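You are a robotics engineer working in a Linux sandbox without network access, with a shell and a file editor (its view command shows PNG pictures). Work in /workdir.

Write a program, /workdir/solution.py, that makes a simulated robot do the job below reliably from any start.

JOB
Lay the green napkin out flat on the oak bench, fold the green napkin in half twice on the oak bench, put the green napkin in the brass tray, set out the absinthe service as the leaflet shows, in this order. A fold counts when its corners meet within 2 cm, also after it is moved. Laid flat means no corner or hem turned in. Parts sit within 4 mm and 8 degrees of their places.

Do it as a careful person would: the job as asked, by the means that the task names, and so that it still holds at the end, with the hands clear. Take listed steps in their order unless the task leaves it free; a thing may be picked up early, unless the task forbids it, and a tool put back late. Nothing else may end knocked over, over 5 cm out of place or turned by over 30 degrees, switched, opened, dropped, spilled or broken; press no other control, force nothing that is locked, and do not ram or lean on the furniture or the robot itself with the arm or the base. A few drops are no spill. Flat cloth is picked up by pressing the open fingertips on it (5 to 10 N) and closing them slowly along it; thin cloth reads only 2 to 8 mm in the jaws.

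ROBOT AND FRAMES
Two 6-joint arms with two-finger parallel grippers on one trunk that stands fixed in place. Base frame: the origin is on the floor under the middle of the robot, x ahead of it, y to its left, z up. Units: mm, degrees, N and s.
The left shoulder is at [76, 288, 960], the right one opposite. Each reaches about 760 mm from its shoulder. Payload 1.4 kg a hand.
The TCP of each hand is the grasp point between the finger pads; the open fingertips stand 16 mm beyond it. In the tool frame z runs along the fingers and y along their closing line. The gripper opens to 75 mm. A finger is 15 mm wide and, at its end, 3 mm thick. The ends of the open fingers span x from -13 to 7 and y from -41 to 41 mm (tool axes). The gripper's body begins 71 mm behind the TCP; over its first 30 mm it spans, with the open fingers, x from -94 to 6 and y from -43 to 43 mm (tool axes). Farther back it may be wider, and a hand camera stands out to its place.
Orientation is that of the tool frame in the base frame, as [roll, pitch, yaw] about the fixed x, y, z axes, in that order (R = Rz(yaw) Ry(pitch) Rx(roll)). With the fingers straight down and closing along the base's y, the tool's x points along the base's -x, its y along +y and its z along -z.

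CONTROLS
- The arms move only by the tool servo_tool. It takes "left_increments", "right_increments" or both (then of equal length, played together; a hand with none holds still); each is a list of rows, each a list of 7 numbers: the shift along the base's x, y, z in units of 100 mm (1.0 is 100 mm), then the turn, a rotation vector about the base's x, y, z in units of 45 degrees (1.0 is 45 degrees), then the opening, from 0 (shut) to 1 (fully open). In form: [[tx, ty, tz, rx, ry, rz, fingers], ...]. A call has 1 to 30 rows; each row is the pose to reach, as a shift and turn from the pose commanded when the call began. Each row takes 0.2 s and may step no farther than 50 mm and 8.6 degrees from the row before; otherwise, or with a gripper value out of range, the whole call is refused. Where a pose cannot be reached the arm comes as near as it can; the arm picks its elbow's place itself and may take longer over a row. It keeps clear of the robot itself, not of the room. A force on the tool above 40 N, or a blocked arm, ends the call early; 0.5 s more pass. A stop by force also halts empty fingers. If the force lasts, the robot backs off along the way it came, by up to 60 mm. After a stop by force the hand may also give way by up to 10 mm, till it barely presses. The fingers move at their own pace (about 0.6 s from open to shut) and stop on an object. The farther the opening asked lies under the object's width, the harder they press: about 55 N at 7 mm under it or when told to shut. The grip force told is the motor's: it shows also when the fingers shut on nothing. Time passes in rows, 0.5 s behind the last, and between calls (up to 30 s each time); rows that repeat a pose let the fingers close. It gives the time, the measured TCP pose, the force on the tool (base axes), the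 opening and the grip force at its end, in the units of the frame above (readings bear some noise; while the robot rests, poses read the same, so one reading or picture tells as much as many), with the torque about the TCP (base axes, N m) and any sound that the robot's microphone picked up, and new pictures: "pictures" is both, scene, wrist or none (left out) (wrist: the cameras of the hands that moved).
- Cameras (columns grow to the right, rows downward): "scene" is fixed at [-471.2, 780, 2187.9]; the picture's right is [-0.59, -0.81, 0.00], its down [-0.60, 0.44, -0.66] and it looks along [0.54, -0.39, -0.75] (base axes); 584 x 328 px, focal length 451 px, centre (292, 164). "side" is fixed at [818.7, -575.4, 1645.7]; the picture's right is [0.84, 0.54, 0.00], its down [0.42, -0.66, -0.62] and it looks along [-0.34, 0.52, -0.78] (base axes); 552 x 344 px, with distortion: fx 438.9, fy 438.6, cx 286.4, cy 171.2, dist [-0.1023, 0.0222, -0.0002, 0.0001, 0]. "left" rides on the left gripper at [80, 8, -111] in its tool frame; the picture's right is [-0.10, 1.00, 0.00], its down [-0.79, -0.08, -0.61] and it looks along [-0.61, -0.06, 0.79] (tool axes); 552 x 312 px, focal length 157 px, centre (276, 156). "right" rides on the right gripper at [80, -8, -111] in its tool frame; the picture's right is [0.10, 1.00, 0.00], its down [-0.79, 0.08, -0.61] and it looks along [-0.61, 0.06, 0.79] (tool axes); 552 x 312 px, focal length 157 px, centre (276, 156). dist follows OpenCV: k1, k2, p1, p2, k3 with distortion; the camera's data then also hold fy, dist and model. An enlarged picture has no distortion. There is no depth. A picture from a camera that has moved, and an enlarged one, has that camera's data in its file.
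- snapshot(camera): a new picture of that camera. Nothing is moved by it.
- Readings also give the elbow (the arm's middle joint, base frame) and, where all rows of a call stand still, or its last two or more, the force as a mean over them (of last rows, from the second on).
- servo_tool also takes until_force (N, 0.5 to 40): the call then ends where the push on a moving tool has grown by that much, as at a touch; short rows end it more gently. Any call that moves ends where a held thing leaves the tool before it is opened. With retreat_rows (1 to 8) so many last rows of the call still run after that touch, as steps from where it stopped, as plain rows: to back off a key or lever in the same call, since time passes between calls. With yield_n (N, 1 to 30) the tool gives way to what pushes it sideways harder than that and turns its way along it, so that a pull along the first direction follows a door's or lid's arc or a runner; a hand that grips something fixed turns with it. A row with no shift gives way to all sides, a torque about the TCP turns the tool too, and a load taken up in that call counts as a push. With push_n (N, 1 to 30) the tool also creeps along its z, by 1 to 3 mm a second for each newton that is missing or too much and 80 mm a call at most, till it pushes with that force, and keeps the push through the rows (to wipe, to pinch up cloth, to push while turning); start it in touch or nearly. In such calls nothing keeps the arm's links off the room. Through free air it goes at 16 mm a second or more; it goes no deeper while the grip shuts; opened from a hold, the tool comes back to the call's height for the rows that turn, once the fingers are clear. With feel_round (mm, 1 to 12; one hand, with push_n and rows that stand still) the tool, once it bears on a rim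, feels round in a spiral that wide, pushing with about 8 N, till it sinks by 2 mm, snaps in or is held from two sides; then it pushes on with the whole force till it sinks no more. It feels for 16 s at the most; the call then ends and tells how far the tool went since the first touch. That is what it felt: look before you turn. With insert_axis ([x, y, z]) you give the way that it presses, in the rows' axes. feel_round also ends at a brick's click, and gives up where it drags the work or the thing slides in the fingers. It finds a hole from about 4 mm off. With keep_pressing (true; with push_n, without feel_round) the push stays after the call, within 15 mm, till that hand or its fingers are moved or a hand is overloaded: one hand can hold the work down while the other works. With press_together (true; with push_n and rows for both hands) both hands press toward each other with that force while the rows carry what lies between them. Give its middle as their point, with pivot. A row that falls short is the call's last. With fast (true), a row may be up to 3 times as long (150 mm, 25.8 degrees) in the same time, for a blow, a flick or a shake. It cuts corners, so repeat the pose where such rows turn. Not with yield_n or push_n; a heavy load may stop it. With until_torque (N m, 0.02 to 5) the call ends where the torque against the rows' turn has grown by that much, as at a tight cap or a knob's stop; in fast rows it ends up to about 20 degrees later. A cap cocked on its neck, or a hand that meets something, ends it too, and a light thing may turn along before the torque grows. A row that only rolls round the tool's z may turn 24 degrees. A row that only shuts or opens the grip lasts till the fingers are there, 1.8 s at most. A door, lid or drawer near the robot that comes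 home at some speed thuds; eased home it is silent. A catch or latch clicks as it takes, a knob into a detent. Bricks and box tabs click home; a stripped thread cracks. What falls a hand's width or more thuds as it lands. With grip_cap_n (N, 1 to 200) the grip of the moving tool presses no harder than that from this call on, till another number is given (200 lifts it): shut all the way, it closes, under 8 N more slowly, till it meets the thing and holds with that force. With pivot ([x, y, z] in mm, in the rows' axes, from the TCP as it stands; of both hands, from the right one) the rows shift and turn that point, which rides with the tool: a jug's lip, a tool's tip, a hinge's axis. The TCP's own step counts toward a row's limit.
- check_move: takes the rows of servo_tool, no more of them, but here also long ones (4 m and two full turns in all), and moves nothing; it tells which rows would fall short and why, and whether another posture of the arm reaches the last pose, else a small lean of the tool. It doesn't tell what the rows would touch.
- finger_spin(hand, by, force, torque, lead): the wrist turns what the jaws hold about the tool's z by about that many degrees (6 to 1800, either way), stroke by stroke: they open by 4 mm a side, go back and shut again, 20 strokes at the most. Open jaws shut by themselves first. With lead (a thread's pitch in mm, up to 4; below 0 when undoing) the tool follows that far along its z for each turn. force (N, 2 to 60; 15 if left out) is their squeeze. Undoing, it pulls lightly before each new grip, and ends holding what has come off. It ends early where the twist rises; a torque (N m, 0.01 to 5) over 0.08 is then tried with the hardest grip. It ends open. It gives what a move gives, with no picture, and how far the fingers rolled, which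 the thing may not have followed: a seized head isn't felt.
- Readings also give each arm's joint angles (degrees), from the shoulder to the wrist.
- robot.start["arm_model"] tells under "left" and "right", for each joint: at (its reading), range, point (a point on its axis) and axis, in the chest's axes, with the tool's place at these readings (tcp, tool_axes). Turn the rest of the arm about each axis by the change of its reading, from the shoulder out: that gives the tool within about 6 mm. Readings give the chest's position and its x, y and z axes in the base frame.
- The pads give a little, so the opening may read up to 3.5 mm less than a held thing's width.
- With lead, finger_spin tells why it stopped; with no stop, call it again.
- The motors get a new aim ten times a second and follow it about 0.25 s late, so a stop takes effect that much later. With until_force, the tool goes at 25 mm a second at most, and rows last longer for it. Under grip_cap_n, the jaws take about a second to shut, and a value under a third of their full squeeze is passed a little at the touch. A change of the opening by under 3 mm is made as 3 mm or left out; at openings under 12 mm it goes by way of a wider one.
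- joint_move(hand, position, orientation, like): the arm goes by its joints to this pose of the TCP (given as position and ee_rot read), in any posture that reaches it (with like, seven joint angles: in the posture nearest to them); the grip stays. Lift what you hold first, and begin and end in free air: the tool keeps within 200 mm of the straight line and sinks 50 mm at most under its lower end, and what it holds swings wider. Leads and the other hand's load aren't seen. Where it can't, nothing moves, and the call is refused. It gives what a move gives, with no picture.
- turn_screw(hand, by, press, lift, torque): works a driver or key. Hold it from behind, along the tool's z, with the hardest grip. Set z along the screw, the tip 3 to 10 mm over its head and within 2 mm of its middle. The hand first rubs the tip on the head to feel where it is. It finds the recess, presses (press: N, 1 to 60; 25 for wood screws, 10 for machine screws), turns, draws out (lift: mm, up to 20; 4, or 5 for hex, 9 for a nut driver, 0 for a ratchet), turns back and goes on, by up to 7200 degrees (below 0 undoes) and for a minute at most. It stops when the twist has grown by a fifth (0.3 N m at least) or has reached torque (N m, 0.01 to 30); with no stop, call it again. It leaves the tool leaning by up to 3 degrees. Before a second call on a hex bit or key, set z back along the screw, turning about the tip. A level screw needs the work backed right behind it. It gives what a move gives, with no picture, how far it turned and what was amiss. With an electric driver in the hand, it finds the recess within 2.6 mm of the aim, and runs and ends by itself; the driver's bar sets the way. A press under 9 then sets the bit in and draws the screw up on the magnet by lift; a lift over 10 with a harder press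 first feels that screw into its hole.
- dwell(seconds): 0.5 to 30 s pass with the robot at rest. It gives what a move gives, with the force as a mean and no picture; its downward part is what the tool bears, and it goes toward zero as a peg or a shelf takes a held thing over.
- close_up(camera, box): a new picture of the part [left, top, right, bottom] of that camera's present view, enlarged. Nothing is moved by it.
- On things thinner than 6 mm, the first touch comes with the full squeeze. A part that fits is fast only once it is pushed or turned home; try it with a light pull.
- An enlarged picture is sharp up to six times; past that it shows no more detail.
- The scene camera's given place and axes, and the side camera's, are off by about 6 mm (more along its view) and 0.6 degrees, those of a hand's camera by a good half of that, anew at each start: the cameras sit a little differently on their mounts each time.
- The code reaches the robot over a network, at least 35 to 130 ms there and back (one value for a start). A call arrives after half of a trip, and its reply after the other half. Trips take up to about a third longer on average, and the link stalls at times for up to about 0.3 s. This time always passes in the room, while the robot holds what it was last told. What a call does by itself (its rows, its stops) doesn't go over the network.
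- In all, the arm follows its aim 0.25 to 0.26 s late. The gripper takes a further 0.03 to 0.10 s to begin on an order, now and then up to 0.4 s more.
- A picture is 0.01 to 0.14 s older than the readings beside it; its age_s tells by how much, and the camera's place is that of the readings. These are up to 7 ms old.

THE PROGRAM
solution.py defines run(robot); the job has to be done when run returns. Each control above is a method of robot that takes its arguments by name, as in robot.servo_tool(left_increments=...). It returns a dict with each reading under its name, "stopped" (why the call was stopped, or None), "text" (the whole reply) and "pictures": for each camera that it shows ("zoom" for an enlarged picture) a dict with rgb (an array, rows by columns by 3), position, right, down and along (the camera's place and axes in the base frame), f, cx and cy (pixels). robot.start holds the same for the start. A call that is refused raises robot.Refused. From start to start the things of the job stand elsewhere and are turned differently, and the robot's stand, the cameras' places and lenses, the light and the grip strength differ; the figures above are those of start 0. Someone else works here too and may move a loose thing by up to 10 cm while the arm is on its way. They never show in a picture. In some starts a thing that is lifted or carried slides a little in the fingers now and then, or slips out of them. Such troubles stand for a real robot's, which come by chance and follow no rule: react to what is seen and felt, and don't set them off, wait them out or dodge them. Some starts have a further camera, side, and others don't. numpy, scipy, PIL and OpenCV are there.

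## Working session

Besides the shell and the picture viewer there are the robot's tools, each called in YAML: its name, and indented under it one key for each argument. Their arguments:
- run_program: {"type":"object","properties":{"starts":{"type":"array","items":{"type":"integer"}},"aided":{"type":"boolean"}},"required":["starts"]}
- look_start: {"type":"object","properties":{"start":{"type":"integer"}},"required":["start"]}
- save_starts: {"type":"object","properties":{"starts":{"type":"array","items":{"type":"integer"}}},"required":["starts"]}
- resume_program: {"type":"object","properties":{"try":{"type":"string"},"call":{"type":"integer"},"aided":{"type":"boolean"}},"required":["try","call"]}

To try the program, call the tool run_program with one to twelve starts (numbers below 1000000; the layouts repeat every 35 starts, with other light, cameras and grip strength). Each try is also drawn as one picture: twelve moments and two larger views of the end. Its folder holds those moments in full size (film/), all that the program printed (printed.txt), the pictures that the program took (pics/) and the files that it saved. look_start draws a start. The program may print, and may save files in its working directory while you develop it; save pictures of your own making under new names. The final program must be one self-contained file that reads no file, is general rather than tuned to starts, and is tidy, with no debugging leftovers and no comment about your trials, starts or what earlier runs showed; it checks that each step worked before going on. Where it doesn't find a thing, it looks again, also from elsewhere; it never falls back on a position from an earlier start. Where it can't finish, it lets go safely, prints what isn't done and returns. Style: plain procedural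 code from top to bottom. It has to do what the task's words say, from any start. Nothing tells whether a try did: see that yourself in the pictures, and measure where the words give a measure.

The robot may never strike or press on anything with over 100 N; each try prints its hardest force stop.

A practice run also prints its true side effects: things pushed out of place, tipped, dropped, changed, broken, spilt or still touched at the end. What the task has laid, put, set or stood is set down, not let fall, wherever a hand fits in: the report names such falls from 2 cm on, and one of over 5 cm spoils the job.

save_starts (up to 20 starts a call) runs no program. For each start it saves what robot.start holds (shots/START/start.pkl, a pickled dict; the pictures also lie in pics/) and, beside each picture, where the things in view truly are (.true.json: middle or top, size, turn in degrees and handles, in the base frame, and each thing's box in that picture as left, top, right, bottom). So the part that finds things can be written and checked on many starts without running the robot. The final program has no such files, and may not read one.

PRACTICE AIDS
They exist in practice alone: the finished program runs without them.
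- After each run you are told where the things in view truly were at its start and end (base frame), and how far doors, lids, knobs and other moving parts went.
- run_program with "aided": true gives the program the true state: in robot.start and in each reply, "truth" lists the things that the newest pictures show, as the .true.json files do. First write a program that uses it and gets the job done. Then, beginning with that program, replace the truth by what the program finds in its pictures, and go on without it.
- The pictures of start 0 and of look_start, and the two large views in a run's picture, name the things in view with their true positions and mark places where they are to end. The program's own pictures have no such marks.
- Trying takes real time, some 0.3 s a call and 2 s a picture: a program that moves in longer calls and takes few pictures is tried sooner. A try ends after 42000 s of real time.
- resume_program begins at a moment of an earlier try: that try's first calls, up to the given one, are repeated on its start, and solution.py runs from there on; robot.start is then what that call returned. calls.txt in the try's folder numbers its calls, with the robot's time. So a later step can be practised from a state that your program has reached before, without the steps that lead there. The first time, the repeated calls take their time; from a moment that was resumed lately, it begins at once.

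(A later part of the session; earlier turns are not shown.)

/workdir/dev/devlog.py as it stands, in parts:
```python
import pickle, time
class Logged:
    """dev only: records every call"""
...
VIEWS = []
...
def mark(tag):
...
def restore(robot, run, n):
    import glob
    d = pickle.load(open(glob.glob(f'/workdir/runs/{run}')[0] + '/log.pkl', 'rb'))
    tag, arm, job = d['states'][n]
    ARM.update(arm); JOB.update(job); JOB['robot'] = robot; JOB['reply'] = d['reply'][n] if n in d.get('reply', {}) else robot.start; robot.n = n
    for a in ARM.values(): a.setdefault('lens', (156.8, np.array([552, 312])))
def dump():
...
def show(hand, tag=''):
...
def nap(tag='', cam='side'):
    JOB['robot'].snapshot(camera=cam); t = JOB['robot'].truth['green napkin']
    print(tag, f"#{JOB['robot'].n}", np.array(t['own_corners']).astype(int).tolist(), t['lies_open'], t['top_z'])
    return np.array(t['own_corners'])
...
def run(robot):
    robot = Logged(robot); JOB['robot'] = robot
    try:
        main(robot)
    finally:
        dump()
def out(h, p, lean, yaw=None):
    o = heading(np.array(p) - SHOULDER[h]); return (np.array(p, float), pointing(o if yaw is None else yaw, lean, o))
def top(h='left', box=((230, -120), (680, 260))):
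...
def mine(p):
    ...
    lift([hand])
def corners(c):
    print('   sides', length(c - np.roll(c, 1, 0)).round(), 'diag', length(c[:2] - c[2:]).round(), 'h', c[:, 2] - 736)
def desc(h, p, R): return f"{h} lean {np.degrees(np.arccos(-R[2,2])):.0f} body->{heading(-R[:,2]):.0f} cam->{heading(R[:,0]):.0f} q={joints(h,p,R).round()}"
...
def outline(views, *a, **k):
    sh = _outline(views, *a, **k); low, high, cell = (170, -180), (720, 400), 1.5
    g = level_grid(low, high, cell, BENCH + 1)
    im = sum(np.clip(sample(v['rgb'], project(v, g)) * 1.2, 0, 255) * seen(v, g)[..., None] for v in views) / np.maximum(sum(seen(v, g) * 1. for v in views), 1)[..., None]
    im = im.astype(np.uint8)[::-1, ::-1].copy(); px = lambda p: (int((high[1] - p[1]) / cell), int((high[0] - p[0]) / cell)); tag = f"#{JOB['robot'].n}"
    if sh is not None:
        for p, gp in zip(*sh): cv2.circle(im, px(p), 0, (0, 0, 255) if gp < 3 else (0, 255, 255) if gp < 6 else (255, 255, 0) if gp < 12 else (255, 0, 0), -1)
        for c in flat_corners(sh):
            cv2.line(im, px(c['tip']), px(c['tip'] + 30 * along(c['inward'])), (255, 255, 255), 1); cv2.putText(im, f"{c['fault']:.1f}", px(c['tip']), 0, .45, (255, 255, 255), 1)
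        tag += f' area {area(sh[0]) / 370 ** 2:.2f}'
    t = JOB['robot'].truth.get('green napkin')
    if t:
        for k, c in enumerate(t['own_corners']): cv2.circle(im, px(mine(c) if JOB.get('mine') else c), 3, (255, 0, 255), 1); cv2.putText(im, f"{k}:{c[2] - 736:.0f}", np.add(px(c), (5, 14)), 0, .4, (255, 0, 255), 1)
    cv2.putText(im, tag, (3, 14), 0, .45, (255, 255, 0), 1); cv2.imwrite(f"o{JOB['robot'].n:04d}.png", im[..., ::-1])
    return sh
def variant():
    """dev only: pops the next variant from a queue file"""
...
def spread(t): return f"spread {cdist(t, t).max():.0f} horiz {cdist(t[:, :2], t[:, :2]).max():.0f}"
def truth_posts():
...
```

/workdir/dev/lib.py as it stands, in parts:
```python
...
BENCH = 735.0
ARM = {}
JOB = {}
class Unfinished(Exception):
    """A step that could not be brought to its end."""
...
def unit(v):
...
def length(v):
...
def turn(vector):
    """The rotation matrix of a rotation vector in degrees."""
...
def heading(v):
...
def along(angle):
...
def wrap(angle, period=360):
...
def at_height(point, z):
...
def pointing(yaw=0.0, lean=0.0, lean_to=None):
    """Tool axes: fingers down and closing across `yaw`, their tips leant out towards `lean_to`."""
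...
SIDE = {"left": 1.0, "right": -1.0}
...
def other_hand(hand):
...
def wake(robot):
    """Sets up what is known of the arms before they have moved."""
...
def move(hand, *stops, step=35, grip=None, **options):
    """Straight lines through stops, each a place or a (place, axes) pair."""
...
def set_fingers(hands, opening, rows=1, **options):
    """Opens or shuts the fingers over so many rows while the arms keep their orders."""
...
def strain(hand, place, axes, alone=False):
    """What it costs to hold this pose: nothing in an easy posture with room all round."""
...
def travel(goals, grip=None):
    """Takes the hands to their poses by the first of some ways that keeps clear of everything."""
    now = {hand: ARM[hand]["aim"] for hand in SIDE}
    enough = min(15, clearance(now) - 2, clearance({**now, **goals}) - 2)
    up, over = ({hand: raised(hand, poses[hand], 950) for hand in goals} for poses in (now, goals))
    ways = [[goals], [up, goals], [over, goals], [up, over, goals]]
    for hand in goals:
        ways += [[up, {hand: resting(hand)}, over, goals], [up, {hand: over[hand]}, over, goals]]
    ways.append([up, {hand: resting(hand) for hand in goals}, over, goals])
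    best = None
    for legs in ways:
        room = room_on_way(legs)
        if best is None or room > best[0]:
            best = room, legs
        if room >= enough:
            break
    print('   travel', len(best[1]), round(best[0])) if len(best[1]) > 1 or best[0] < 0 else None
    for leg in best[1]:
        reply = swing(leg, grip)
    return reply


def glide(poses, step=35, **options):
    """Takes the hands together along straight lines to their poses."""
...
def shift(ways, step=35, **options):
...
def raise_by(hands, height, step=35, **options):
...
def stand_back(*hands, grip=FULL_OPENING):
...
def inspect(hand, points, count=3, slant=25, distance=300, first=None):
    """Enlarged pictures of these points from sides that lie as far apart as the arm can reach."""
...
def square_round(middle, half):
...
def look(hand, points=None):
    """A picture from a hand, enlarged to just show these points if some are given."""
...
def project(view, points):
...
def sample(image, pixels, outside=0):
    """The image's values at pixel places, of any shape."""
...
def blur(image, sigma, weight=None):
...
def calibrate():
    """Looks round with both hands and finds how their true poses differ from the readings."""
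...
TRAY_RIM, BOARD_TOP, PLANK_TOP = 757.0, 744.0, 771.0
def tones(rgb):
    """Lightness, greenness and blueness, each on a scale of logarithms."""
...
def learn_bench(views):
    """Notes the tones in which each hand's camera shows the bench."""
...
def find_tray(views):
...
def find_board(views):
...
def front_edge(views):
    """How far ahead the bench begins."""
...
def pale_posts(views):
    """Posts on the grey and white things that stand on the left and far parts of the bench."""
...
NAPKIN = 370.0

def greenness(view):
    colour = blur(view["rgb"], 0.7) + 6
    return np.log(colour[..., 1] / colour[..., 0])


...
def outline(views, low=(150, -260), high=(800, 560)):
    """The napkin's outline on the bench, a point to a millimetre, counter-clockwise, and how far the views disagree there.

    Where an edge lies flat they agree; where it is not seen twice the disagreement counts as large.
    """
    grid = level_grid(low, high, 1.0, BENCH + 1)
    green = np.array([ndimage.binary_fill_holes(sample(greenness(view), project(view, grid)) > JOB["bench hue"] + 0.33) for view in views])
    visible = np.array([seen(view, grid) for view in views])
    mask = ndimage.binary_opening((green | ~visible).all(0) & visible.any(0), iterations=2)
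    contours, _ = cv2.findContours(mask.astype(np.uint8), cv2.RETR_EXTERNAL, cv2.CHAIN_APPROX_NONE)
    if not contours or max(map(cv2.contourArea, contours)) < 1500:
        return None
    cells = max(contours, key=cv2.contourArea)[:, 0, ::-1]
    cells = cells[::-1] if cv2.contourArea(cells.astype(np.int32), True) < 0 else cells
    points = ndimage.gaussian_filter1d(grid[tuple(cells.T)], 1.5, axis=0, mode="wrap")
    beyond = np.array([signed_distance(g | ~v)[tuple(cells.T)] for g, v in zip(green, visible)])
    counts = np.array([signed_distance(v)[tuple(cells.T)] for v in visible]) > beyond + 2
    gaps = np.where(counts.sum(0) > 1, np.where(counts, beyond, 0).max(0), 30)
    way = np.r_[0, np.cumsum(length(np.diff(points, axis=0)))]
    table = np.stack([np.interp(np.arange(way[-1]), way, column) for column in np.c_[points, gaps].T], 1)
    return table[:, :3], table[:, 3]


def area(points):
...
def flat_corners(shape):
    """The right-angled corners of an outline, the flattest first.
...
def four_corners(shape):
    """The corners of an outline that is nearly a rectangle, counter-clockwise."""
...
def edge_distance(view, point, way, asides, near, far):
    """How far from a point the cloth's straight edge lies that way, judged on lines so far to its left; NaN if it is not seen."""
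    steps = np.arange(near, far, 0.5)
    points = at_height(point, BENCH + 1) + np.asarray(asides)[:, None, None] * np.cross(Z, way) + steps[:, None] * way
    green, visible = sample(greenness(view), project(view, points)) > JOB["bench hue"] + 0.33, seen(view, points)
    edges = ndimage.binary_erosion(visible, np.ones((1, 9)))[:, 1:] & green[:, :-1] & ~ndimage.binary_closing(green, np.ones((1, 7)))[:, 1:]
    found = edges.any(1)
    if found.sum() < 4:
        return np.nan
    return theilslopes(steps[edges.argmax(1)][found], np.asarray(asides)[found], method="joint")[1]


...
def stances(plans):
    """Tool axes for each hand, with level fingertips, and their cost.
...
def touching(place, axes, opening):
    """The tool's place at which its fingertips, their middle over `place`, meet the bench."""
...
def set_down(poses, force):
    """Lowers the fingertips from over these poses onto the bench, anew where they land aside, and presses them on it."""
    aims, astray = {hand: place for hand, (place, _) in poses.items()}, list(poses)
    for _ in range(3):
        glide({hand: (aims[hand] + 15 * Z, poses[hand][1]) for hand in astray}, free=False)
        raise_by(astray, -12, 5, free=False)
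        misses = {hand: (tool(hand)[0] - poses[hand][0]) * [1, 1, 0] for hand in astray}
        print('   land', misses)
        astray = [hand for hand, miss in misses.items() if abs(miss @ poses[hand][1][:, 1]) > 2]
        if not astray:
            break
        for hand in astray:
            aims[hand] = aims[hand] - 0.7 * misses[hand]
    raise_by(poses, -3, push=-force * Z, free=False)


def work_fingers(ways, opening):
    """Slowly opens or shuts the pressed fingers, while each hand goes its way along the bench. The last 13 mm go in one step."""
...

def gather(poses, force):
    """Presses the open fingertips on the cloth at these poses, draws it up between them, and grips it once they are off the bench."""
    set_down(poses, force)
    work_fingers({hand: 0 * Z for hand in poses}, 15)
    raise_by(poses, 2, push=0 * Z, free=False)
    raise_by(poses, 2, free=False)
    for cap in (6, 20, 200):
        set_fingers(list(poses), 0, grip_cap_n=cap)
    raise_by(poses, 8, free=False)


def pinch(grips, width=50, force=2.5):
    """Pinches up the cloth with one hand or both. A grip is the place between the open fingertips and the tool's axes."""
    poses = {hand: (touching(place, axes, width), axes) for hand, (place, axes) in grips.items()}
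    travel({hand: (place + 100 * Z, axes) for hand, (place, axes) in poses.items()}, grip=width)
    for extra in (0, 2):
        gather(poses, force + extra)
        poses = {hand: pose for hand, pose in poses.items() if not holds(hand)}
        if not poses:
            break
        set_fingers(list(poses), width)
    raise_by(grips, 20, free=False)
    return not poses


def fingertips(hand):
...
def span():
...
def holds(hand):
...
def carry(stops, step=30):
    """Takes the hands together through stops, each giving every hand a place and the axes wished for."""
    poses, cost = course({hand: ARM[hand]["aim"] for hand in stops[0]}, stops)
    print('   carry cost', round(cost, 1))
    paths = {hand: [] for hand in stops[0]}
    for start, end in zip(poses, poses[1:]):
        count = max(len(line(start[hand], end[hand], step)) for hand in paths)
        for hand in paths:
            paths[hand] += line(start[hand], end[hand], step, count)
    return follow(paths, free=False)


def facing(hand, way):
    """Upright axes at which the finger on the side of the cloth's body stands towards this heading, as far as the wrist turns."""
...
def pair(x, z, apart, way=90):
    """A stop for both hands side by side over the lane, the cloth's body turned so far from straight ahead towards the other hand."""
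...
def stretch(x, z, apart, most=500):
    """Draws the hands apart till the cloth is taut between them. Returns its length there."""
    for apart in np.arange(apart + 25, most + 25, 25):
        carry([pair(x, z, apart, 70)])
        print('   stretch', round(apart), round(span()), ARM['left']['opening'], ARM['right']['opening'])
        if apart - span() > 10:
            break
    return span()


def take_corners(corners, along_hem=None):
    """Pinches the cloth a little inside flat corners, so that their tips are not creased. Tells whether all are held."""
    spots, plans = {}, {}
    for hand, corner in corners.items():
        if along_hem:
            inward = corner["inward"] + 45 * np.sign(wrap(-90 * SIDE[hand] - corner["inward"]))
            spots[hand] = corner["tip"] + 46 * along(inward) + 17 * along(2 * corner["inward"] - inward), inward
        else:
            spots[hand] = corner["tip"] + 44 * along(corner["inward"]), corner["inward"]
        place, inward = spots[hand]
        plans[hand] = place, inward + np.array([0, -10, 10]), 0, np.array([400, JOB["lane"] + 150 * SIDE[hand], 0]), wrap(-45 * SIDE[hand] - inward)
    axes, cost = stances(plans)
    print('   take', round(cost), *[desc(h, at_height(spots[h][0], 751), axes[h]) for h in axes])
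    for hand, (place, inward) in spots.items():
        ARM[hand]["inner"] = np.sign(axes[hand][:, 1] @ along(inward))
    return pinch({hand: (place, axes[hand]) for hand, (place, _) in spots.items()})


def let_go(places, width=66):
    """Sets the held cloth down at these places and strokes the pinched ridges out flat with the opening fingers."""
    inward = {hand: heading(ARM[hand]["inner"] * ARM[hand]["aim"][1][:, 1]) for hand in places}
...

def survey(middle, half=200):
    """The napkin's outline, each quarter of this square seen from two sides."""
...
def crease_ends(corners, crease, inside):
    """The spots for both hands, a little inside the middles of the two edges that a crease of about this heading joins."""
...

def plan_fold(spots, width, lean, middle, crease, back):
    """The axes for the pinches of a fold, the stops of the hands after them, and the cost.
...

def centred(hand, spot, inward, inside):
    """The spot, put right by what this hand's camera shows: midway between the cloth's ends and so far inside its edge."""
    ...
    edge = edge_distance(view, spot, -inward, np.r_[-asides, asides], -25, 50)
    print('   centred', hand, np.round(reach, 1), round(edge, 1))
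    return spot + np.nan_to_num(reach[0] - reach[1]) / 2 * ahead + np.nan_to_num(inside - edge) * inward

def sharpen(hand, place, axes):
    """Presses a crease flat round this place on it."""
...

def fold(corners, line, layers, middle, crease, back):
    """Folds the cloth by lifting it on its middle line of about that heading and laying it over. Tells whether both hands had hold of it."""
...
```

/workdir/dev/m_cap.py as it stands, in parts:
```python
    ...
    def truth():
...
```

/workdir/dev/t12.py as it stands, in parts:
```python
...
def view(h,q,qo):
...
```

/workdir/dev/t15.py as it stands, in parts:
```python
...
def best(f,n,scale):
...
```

```bash
cd /workdir/dev; python3 - <<'EOF'
import re
def sub(f,a,b,count=1):
    s=open(f).read(); assert a in s,(f,a); open(f,'w').write(s.replace(a,b) if count==0 else s.replace(a,b,count))
sub('src/25_see_cloth.py','''def greenness(view):
    colour = blur(view["rgb"], 0.7) + 6
    return np.log(colour[..., 1] / colour[..., 0])
''','''def shows_cloth(view, points):
    return sample(tones(blur(view["rgb"], 0.7))[..., 1], project(view, points), -1) > JOB["bench"][view["hand"]][1] + 0.33
''')
sub('src/25_see_cloth.py','sample(greenness(view), project(view, grid)) > JOB["bench hue"] + 0.33','shows_cloth(view, grid)')
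sub('src/25_see_cloth.py','sample(greenness(view), project(view, points)) > JOB["bench hue"] + 0.33','shows_cloth(view, points)')
sub('src/15_plan.py','''    print('   travel', len(best[1]), round(best[0])) if len(best[1]) > 1 or best[0] < 0 else None
''','''    log('   travel', len(best[1]), round(best[0]), round(enough)) if len(best[1]) > 1 or best[0] < 0 else None  #dev
    if best[0] < min(enough, 0) - 8:
        raise Unfinished("the arms have no clear way")
''')
s=open('src/30_cloth.py').read()
a=s.index('def gather('); b=s.index('def pinch(')
s=s[:a]+'''def ruck(poses, force, narrow):
    """Presses the open fingertips on the cloth at these poses, draws it up between them till they are so narrow, and lifts them off it."""
    set_down(poses, force)
    work_fingers({hand: 0 * Z for hand in poses}, narrow)
    raise_by(poses, 2, push=0 * Z, free=False)
    raise_by(poses, 2, free=False)


def gather(poses, force, narrow=15):
    """Rucks the cloth up and grips it gently at first, then hard."""
    ruck(poses, force, narrow)
    for cap in (6, 20, 200):
        set_fingers(list(poses), 0, grip_cap_n=cap)
    raise_by(poses, 8, free=False)


'''+s[b:]
s=s.replace("        print('   land', misses)\n","").replace("    print('   carry cost', round(cost, 1))\n","    log('   carry cost', round(cost, 1)) if cost > 10 else None  #dev\n")
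s=s.replace("        print('   stretch', round(apart), round(span()), ARM['left']['opening'], ARM['right']['opening'])\n","")
a=s.index('def take_corners('); b=s.index('def let_go(')
s=s[:a]+'''def take_corners(corners, way=45):
    """Pinches the cloth a little inside flat corners, so that their tips are not creased. Tells whether all are held.

    `way` is as for `pair`, where the cloth will be laid.
    """
    spots = {hand: corner["tip"] + 44 * along(corner["inward"]) for hand, corner in corners.items()}
    axes, cost = stances({hand: (spots[hand], corner["inward"] + np.array([0, -10, 10]), 0, np.array([400, JOB["lane"] + 150 * SIDE[hand], 0]),
                                 wrap(-way * SIDE[hand] - corner["inward"])) for hand, corner in corners.items()})
    log('   take', round(cost), *[desc(h, at_height(spots[h], 751), axes[h]) for h in axes])  #dev
    for hand, corner in corners.items():
        ARM[hand]["inner"] = np.sign(axes[hand][:, 1] @ along(corner["inward"]))
    return cost < 150 and pinch({hand: (spots[hand], axes[hand]) for hand in corners})


'''+s[b:]
s+='''

# ---------------------------------------------------------------- spreading the napkin

def find_napkin(middle, half):
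    """The napkin's outline; where it reaches beyond the square that is looked at, it is looked at anew."""
    for _ in range(3):
        shape = survey(middle, half)
        if shape is None:
            middle, half = np.array([430, JOB["lane"], BENCH]), 280
            continue
        low, high = shape[0].min(0), shape[0].max(0)
        if max((middle - low)[:2].max(), (high - middle)[:2].max()) < half + 25:
            break
        middle, half = (low + high) / 2, max(160, (high - low).max() / 2 + 25)
    if shape is None:
        raise Unfinished("the napkin is not to be seen")
    return shape


def lies_flat(shape):
    corners = four_corners(shape)
    short = cdist(corners, shape[0]).min(1)
    sides = length(corners - np.roll(corners, 1, 0))
    log('   flat?', round(area(shape[0]) / NAPKIN ** 2, 3), short.round(), sides.round(), [round(c['fault'], 1) for c in flat_corners(shape)])  #dev
    return area(shape[0]) > 0.94 * NAPKIN ** 2 and short.max() < 13 and abs(sides - NAPKIN).max() < 18


def put_down():
    """Lowers what the hands hold of the napkin onto the middle of the lane and lets go of it."""
    hands = [hand for hand in SIDE if holds(hand)]
    set_fingers([hand for hand in SIDE if hand not in hands] or [], 60) if len(hands) < 2 else None
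    if len(hands) == 1:
        stand_back(other_hand(hands[0]))
    for z in (900, 790) if hands else ():
        stop = pair(440, z, 260 if len(hands) == 2 else 100)
        carry([{hand: stop[hand] for hand in hands}])
    set_fingers(list(SIDE), 60)
    raise_by(SIDE, 70)


def lay_out(back):
    """Stretches the napkin between two neighbouring corners and lays it out, trailing to the far side (`back` 1) or the near one (-1)."""
    carry([pair(400, 1000, 240, 70), pair(400, 1130, 240, 70)])
    apart = stretch(400, 1130, 230) - 8
    nap(f'taut {apart:.0f}')  #dev
    if not all(map(holds, SIDE)):
        return put_down()
    start, end = JOB["front"] + np.array([410, 105] if back > 0 else [80, 385])
    carry([pair(start, 1120, apart, 90 - 20 * back), pair(start, 1050, apart, 90 - 20 * back)], 25)
    carry([pair(end, 790, apart, 90 - 45 * back)], 20)
    nap('laid')  #dev
    let_go({hand: ARM[hand]["aim"][0] for hand in SIDE})


def seen_corner(hand, middle, half, fits):
    """The flattest corner of the napkin that this hand sees round there and that fits, or None."""
    shape = outline(inspect(hand, square_round(middle, half)))
    log('   corners', [(c['tip'][:2].round().tolist(), round(c['inward']), round(c['fault'], 1)) for c in flat_corners(shape)] if shape else None)  #dev
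    return next((corner for corner in flat_corners(shape) if corner["fault"] < 7 and fits(corner["tip"])), None) if shape else None


def open_heap(shape, side):
    """Gets two neighbouring corners of the crumpled napkin into the hands, beginning at its end towards the heading `side`. Tells whether it did.

    Hung from anywhere, its lowest point is a corner; stretched between that and the first hold, it is again.
    """
    lane, middle = JOB["lane"], shape[0].mean(0)
    end = shape[0][np.argmax((shape[0] - middle) @ along(side))]
    inward = heading(middle - end)
    tip = next((corner for corner in flat_corners(shape) if corner["fault"] < 4 and length(corner["tip"] - end) < 25), None)
    stand_back("right")
    if tip:
        held = take_corners({"left": tip})
    else:
        place = end + 30 * along(inward)
        axes = stances({"left": (place, inward + np.array([0, 20, -20]), 0, place, 0)})[0]["left"]
        ARM["left"]["inner"] = np.sign(axes[:, 1] @ along(inward))
        held = pinch({"left": (place, axes)}, 60, 4)
    if not held:
        return False
    axes = facing("left", -90)
    carry([{"left": (np.array([x, lane + y, z]), axes)} for x, y, z in ((400, 60, 1000), (380, 0, 1210), (380, -110, 1210))])
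    nap('hung')  #dev
    carry([{"left": (np.array([380, lane + y, z]), axes)} for y, z in ((-110, 1195), (240, 880))], 25)
    nap('dragged'); mark('dragged')  #dev
    corner = holds("left") and seen_corner("right", (380, lane - 20), 130, lambda tip: tip[1] < min(lane + 60, 170))
    if not (corner and take_corners({"right": corner})):
        return False
    carry([pair(380, 1080, 300)])
    apart = stretch(380, 1080, 300) - 15
    nap(f'taut {apart:.0f}')  #dev
    if not all(map(holds, SIDE)):
        return False
    near = JOB["front"] + 105
    carry([pair(near, 1080, apart), pair(near, 1030, apart), pair(near + 250, 790, apart)], 25)
    set_fingers("left", 60)
    raise_by(["left"], 90)
    nap('triangle'); mark('triangle')  #dev
    corner = seen_corner("left", (near + 50, lane), 150, lambda tip: tip[0] < near + 190 and 170 < length(tip - fingertips("right")) < 380)
    return bool(corner) and take_corners({"left": corner}) and holds("right")


def flat_pair(shape):
    """Two neighbouring flat corners for the two hands and the side to which the cloth lies from them, or None."""
    corners = [corner for corner in flat_corners(shape) if corner["fault"] < 4.5]
    for left, right in ((left, right) for left in corners for right in corners):
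        hem = left["tip"] - right["tip"]
        back = np.sign(along(left["inward"])[0])
        if (length(hem) > 270 and abs(heading(hem) - 90) < 40 and abs(wrap(left["inward"] - heading(hem) + 180 - 45 * back)) < 30
                and abs(wrap(right["inward"] - heading(hem) + 45 * back)) < 30):
            return {"left": left, "right": right}, back
    return None


def spread_napkin(middle):
    """Lays the napkin out flat in the lane. Returns its outline."""
    shape = find_napkin(middle, 160)
    for side in (60, 90, 40, 110, 60, 90):
        if lies_flat(shape):
            return shape
        corners, back = flat_pair(shape) or (None, 1)
        log('== pass', side, 'pair' if corners else 'heap', back)  #dev
        if take_corners(corners, 90 - 45 * back) if corners else open_heap(shape, side):
            lay_out(back)
        else:
            put_down()
        corners_(nap('free')); mark('free')  #dev
        shape = find_napkin(np.array([JOB["front"] + 245 - 30 * back, JOB["lane"], BENCH]), 220)
    if not lies_flat(shape):
        raise Unfinished("the napkin does not lie flat")
    return shape
'''
s=s.replace('''    set_fingers([hand for hand in SIDE if hand not in hands] or [], 60) if len(hands) < 2 else None
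    if len(hands) == 1:
        stand_back(other_hand(hands[0]))
''','''    for hand in SIDE.keys() - hands:
        set_fingers(hand, 60)
        raise_by([hand], 50)
        stand_back(hand)
''').replace('''    set_fingers(list(SIDE), 60)
    raise_by(SIDE, 70)
''','''    if hands:
        set_fingers(hands, 60)
        raise_by(hands, 70)
''')
open('src/30_cloth.py','w').write(s)

s=open('src/35_fold.py').read()
a=s.index('def plan_fold('); b=s.index('def centred(')
s=s[:a]+'''def laying(spots, axes, end, crease, steps):
    """The stops of the hands that take cloth, pinched up at `spots`, to a crease with its middle at `end` and its free edges on the far side.

    A step is the share of the way made, the distance still to trail, the height and the tilt of the hands.
    """
    across, start = spots["left"] - spots["right"], (spots["left"] + spots["right"]) / 2
    swivel, trail = wrap(crease - heading(across)), along(crease - 90)
    return [{hand: (at_height(start + share * (end + ahead * trail - start) + side * length(across) / 2 * along(crease + (share - 1) * swivel), BENCH + 16 + height),
                    turn(tilt * np.cross(trail, Z)) @ turn(share * swivel * Z) @ axes[hand]) for hand, side in SIDE.items()}
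            for share, ahead, height, tilt in steps]


'''+s[b:]
s=s.replace("    print('   centred', hand, np.round(reach, 1), round(edge, 1))\n","    log('   centred', hand, np.round(reach, 1), round(edge, 1))  #dev\n")
a=s.index('def fold(')
s=s[:a]+'''def hover(spots, axes, width):
    return {hand: (touching(spots[hand], axes[hand], width) + 70 * Z, axes[hand]) for hand in SIDE}


def fold_once(corners):
    """Lifts the flat napkin on its middle line and lays it over, slanting. Tells whether both hands had hold of it."""
    inside, crease = dict(left=16, right=16), 152
    spots = crease_ends(corners, 90, inside)
    across, end = spots["left"] - spots["right"], np.array([JOB["front"] + 228, JOB["lane"] + 5, BENCH]) - 60 * along(crease - 90)
    axes, _ = stances({hand: (spots[hand], [heading(across) + 90], 0, end + side * length(across) / 2 * along(crease), crease - heading(across))
                       for hand, side in SIDE.items()})
    travel(hover(spots, axes, 44), grip=44)
    spots = {hand: centred(hand, spots[hand], -side * unit(across), inside[hand]) for hand, side in SIDE.items()}
    t0 = nap('before')  #dev
    for opening in (33, 44):
        set_fingers(list(SIDE), opening)
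        gather({hand: (touching(spots[hand], axes[hand], opening), axes[hand]) for hand in SIDE}, 5)
        log('   moved', ((nap('pinched') - t0) @ np.cross(unit(across), Z)).round(), [ARM[h]['opening'] for h in SIDE])  #dev
    if not all(map(holds, SIDE)):
        return False
    carry(laying(spots, axes, end, crease, [(0, 0, 197, 0), (1, 175, 187, 0), (1, 137, 132, 10), (1, 15, 20, 30), (1, 0, 12, 30)]), 20)
    shift({hand: 6 * Z for hand in SIDE}, grip=54, free=False)
    shift({hand: 35 * Z - 40 * along(crease - 90) for hand in SIDE}, 12, free=False)
    raise_by(SIDE, 80)
    return True


def fold_again(corners):
    """Rucks the folded napkin up into a tall loop across its middle, grips that by its feet and lays it over.

    The left hand keeps its hold. Returns the heading of the new crease, or None if a hand got no hold.
    """
    V = JOB['V']  #dev
    inside, width, crease = dict(left=11, right=8), 73, 80
    spots = crease_ends(corners, 62, inside)
    across = unit(spots["left"] - spots["right"])
    axes = dict(left=pointing(heading(across), -37), right=pointing(heading(across), 24))
    travel(hover(spots, axes, width), grip=width)
    sharpen("right", centred("right", spots["right"], across, inside["right"]), axes["right"])
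    t0 = nap('before'); mark('sharp')  #dev
    for narrow in V['narrow']:
        glide(hover(spots, axes, width), grip=width)
        spots = {hand: centred(hand, spots[hand], -side * across, inside[hand]) + V['bias'][hand == 'right'] * np.cross(across, Z) for hand, side in SIDE.items()}
        poses = {hand: (touching(spots[hand], axes[hand], width), axes[hand]) for hand in SIDE}
        if narrow == V['narrow'][-1]:
            gather(poses, V['f'], narrow)
        else:
            ruck(poses, V['f'], narrow)
            set_fingers(list(SIDE), width)
        t = nap('rucked'); log('   moved', ((t - t0) @ np.cross(across, Z)).round(), ((t - t0) @ across).round(), [ARM[h]['opening'] for h in SIDE])  #dev
    mark('pinched'); look('left', near('left', 60)); hems('pinched')  #dev
    if not all(map(holds, SIDE)):
        return None
    hanging = (NAPKIN - width - sum(width - narrow for narrow in V['narrow'][:-1])) / 2
    stops = laying(spots, axes, np.array([JOB["front"] + 198, JOB["lane"] - 25, BENCH]), crease,
                   [(0, 0, 70, 0), (0, 0, hanging + 50, 0), (1, 1.45 * hanging, hanging + 45, 15), (1, 1.4 * hanging, hanging + 15, 20),
                    (1, 0.9 * hanging, hanging - 20, 25), (1, 0.4 * hanging, hanging / 2, 25), (1, 15, 24, 25), (1, 0, 16, 25)])
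    carry(stops[:3], 20)
    hems('hang'); mark('hang')  #dev
    carry(stops[3:], 15)
    hems('down'); mark('down')  #dev
    set_fingers("right", 30)
    shift({"right": 20 * Z - 45 * along(crease)}, 12, free=False)
    raise_by(["right"], 80)
    stand_back("right")
    return crease


# ---------------------------------------------------------------- the tray

def see_tray(near):
    """The tray's middle and heading, seen by the left hand from over this place, or from elsewhere."""
    for middle, half in ((near, 190), (near, 280), (np.array([400, 420, BENCH]), 330)):
        middle, yaw, score = find_tray(inspect("left", square_round(middle, half), 2, 18, 2.1 * half))
        log('   tray', middle.round(), yaw, round(score, 2))  #dev
        if score > 0.3:
            return middle, yaw
    raise Unfinished("the tray is not to be seen")


def rim_posts(middle, yaw):
    edge = np.linspace(-1, 1, 8)
    return [(*(middle + 120 * (i * along(yaw) + j * along(yaw + 90)))[:2], 8, TRAY_RIM) for i in edge for j in edge if max(abs(i), abs(j)) == 1]


def slide_tray(tray, goal):
    """Draws the tray along the bench to the goal, with the shut fingers hooked behind its wall. Returns where it then is."""
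    for _ in range(3):
        middle, yaw = tray
        way = (goal - middle) * [1, 1, 0]
        if length(way) < 15:
            break
        wall = at_height(middle, 763) + unit(way) * min(108 / abs(unit(way) @ along(np.array([yaw, yaw + 90])).T).max(), 140)
        place = wall - 24 * unit(way)
        axes = min((pointing(heading(way) + spin, lean) for spin in (0, 180) for lean in (0, -10, 10)),
                   key=lambda axes: sum(strain("left", spot, axes) for spot in (place, wall + way)) + 10 * (1 + axes[2, 2]))
        travel({"left": (place + 90 * Z, axes)}, grip=0)
        move("left", place, step=20)
        move("left", wall + way + 5 * unit(way), step=12, free=False)
        show('left', 'slid')  #dev
        shift({"left": 6 * Z - 12 * unit(way)}, 10, free=False)
        raise_by(["left"], 90)
        tray = see_tray(goal)
    return tray


def parking_place(middle, yaw):
    """Where the tray is out of the lane and clear of the other things."""
    y = max(middle[1], JOB["lane"] + 220 + 120 * abs(along(yaw)).sum())
    posts = np.array(JOB["posts"])
    for x in JOB["front"] + np.arange(170, 99, -10):
        if (cdist(np.array(rim_posts(np.array([x, y, 0]), yaw))[:, :2], posts[:, :2]) - posts[:, 2]).min() > 15:
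            break
    return np.array([max(x, 310), y, TRAY_RIM])


def trailed(path, bearing):
    """The headings that the towed napkin's diagonal takes at the points of this path."""
    bearings = []
    for step in np.diff(path, axis=0):
        bearing += np.degrees(np.sin(np.radians(heading(step) - bearing)) * length(step) / 110)
        bearings.append(bearing)
    return np.array(bearings)


def tow(crease, middle, yaw):
    """Draws the folded napkin, low and by the corner that the left hand holds, over the rim into the tray."""
    place, axes = ARM["left"]["aim"]
    arrival = 108 + wrap(yaw + 45 - 108, 90)
    start, end = at_height(place, 0), at_height(middle, 0) + 108 * along(arrival - 7)
    shares = np.linspace(0, 1, 25)[:, None]
    paths = [(1 - shares) ** 2 * start + 2 * shares * (1 - shares) * (end - 0.62 * length(end - start) * along(arrival + lead)) + shares ** 2 * end
             for lead in range(-40, 41, 2)]
    path = min(paths, key=lambda path: abs(trailed(path, crease + 45)[-1] - arrival))
    heights = np.interp(np.arange(1, 25), [0, 3, 20, 24], [16, 45, 45, 24])
    log('   tow', arrival, trailed(path, crease + 45)[::4].round(), path[::4, :2].round().tolist())  #dev
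    carry([{"left": (at_height(point, BENCH + 16 + height), turn((bearing - crease - 45) * Z) @ axes)}
           for point, height, bearing in zip(path[1:], heights, trailed(path, crease + 45))][2::3], 14)
    hems('towed'); mark('towed')  #dev
    set_fingers("left", 30)
    shift({"left": 25 * Z + 25 * along(arrival - 35)}, 12, free=False)
    raise_by(["left"], 80)
'''
open('src/35_fold.py','w').write(s)

s=open('devlog.py').read()
s=s.replace("import pickle, time\n","import pickle, time, traceback\nsay = print\ndef log(*a):\n    with open('dev.txt', 'a') as f: say(*a, file=f)\nprint = log\n",1)
s=s.replace("def corners(c):","def corners_(c):").replace("    try:\n        main(robot)\n    finally:","    try:\n        main(robot)\n    except Exception:\n        log(traceback.format_exc()); say(traceback.format_exc()[-300:])\n    finally:")
s=s.replace("    for a in ARM.values(): a.setdefault('lens'","    JOB.setdefault('bench', {h: np.array([4.9, -0.27, -0.33]) for h in SIDE})\n    for a in ARM.values(): a.setdefault('lens'")
s=s.replace("JOB['robot'].snapshot(camera=cam); t =","cam = cam if cam in JOB['robot'].start.get('pictures', {cam: 0}) or JOB.get('side') else 'scene'\n    JOB['robot'].snapshot(camera=cam); t =")
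s=s.replace("cv2.circle(im, px(mine(c) if JOB.get('mine') else c)","cv2.circle(im, px(mine(c) if JOB.get('mine') else c)").replace("low, high, cell = (170, -180), (720, 400), 1.5","low, high, cell = (170, JOB.get('lane', 125) - 300), (720, JOB.get('lane', 125) + 280), 1.5")
s+='''def hems(tag):
    t = nap(tag); log('   hems', length(t - fingertips('left')).round(), spread(t)); return t
'''
open('devlog.py','w').write(s)
EOF
cat > mk.sh <<'EOF'
#!/bin/bash
# dev build: src/*.py + devlog.py + main(robot) from stdin -> solution.py ; also lib.py for offline use
cd /workdir/dev; cat src/*.py | grep -v '#dev$' > lib.py; cat src/*.py devlog.py - > /workdir/solution.py; python3 -m py_compile /workdir/solution.py lib.py
EOF
cat > m_cloth.py <<'EOF'
def begin(robot):
    wake(robot); JOB['side'] = 'side' in robot.start['pictures']
    views, fit = calibrate(); learn_bench(views)
    for v, w in zip(views, VIEWS): w['play'] = v['play']
    JOB['front'] = front_edge(views); board, yaw, _ = find_board(views); t = robot.truth['walnut serving plank']
    JOB['posts'] = truth_posts() + pale_posts(views)
    JOB['lane'] = max(board[1] + 135 + 238, t['centre'][1] + 115 + 205)
    JOB['heap'] = outline(views)[0].mean(0); JOB['tray'] = find_tray(views)[:2]
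    log('fit', fit, JOB['front'], JOB['lane'], JOB['heap'], JOB['tray']); mark('cal')
def park_tray():
    stand_back('left', 'right'); JOB['home'] = see_tray(JOB['tray'][0]); goal = parking_place(*JOB['home']); log('goal', goal)
    JOB['tray'] = slide_tray(JOB['home'], goal); mark('parked')
def folds():
    assert fold_once(four_corners(JOB['shape'])), 'fold 1 no hold'
    t = nap('strip'); corners_(t); say('strip', length(t - np.roll(t, 1, 0)).round())
    JOB['shape'] = survey(np.array([JOB['front'] + 228, JOB['lane'] + 5, BENCH]), 200); mark('strip')
    fold2()
def fold2():
    crease = fold_again(four_corners(JOB['shape'])); assert crease, 'fold 2 no hold'
    say('down', spread(nap('held')))
    if JOB['V'].get('rel'):
        set_fingers('left', JOB['V']['rel']); JOB['robot'].dwell(seconds=2); look('left', near('left', 60)); hems('open')
        for cap in (6, 20, 200): set_fingers('left', 0, grip_cap_n=cap)
        hems('closed'); look('left', near('left', 60)); assert holds('left'), 'regrip'
    tow(crease, *JOB['tray']); say('tray', spread(nap('in tray'))); mark('in tray')
    slide_tray(see_tray(JOB['tray'][0]), JOB['home'][0]); stand_back('left'); say('home', spread(nap('home')))
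def main(robot):
    V = variant(); begin(robot); JOB['V'] = V; park_tray()
    JOB['shape'] = spread_napkin(JOB['heap']); mark('flat'); say('flat at', JOB['reply']['t'])
    folds()
EOF
./mk.sh < m_cloth.py; python3 -m pyflakes /workdir/solution.py 2>&1 | head
```

```text
python3.13: No module named pyflakes
```

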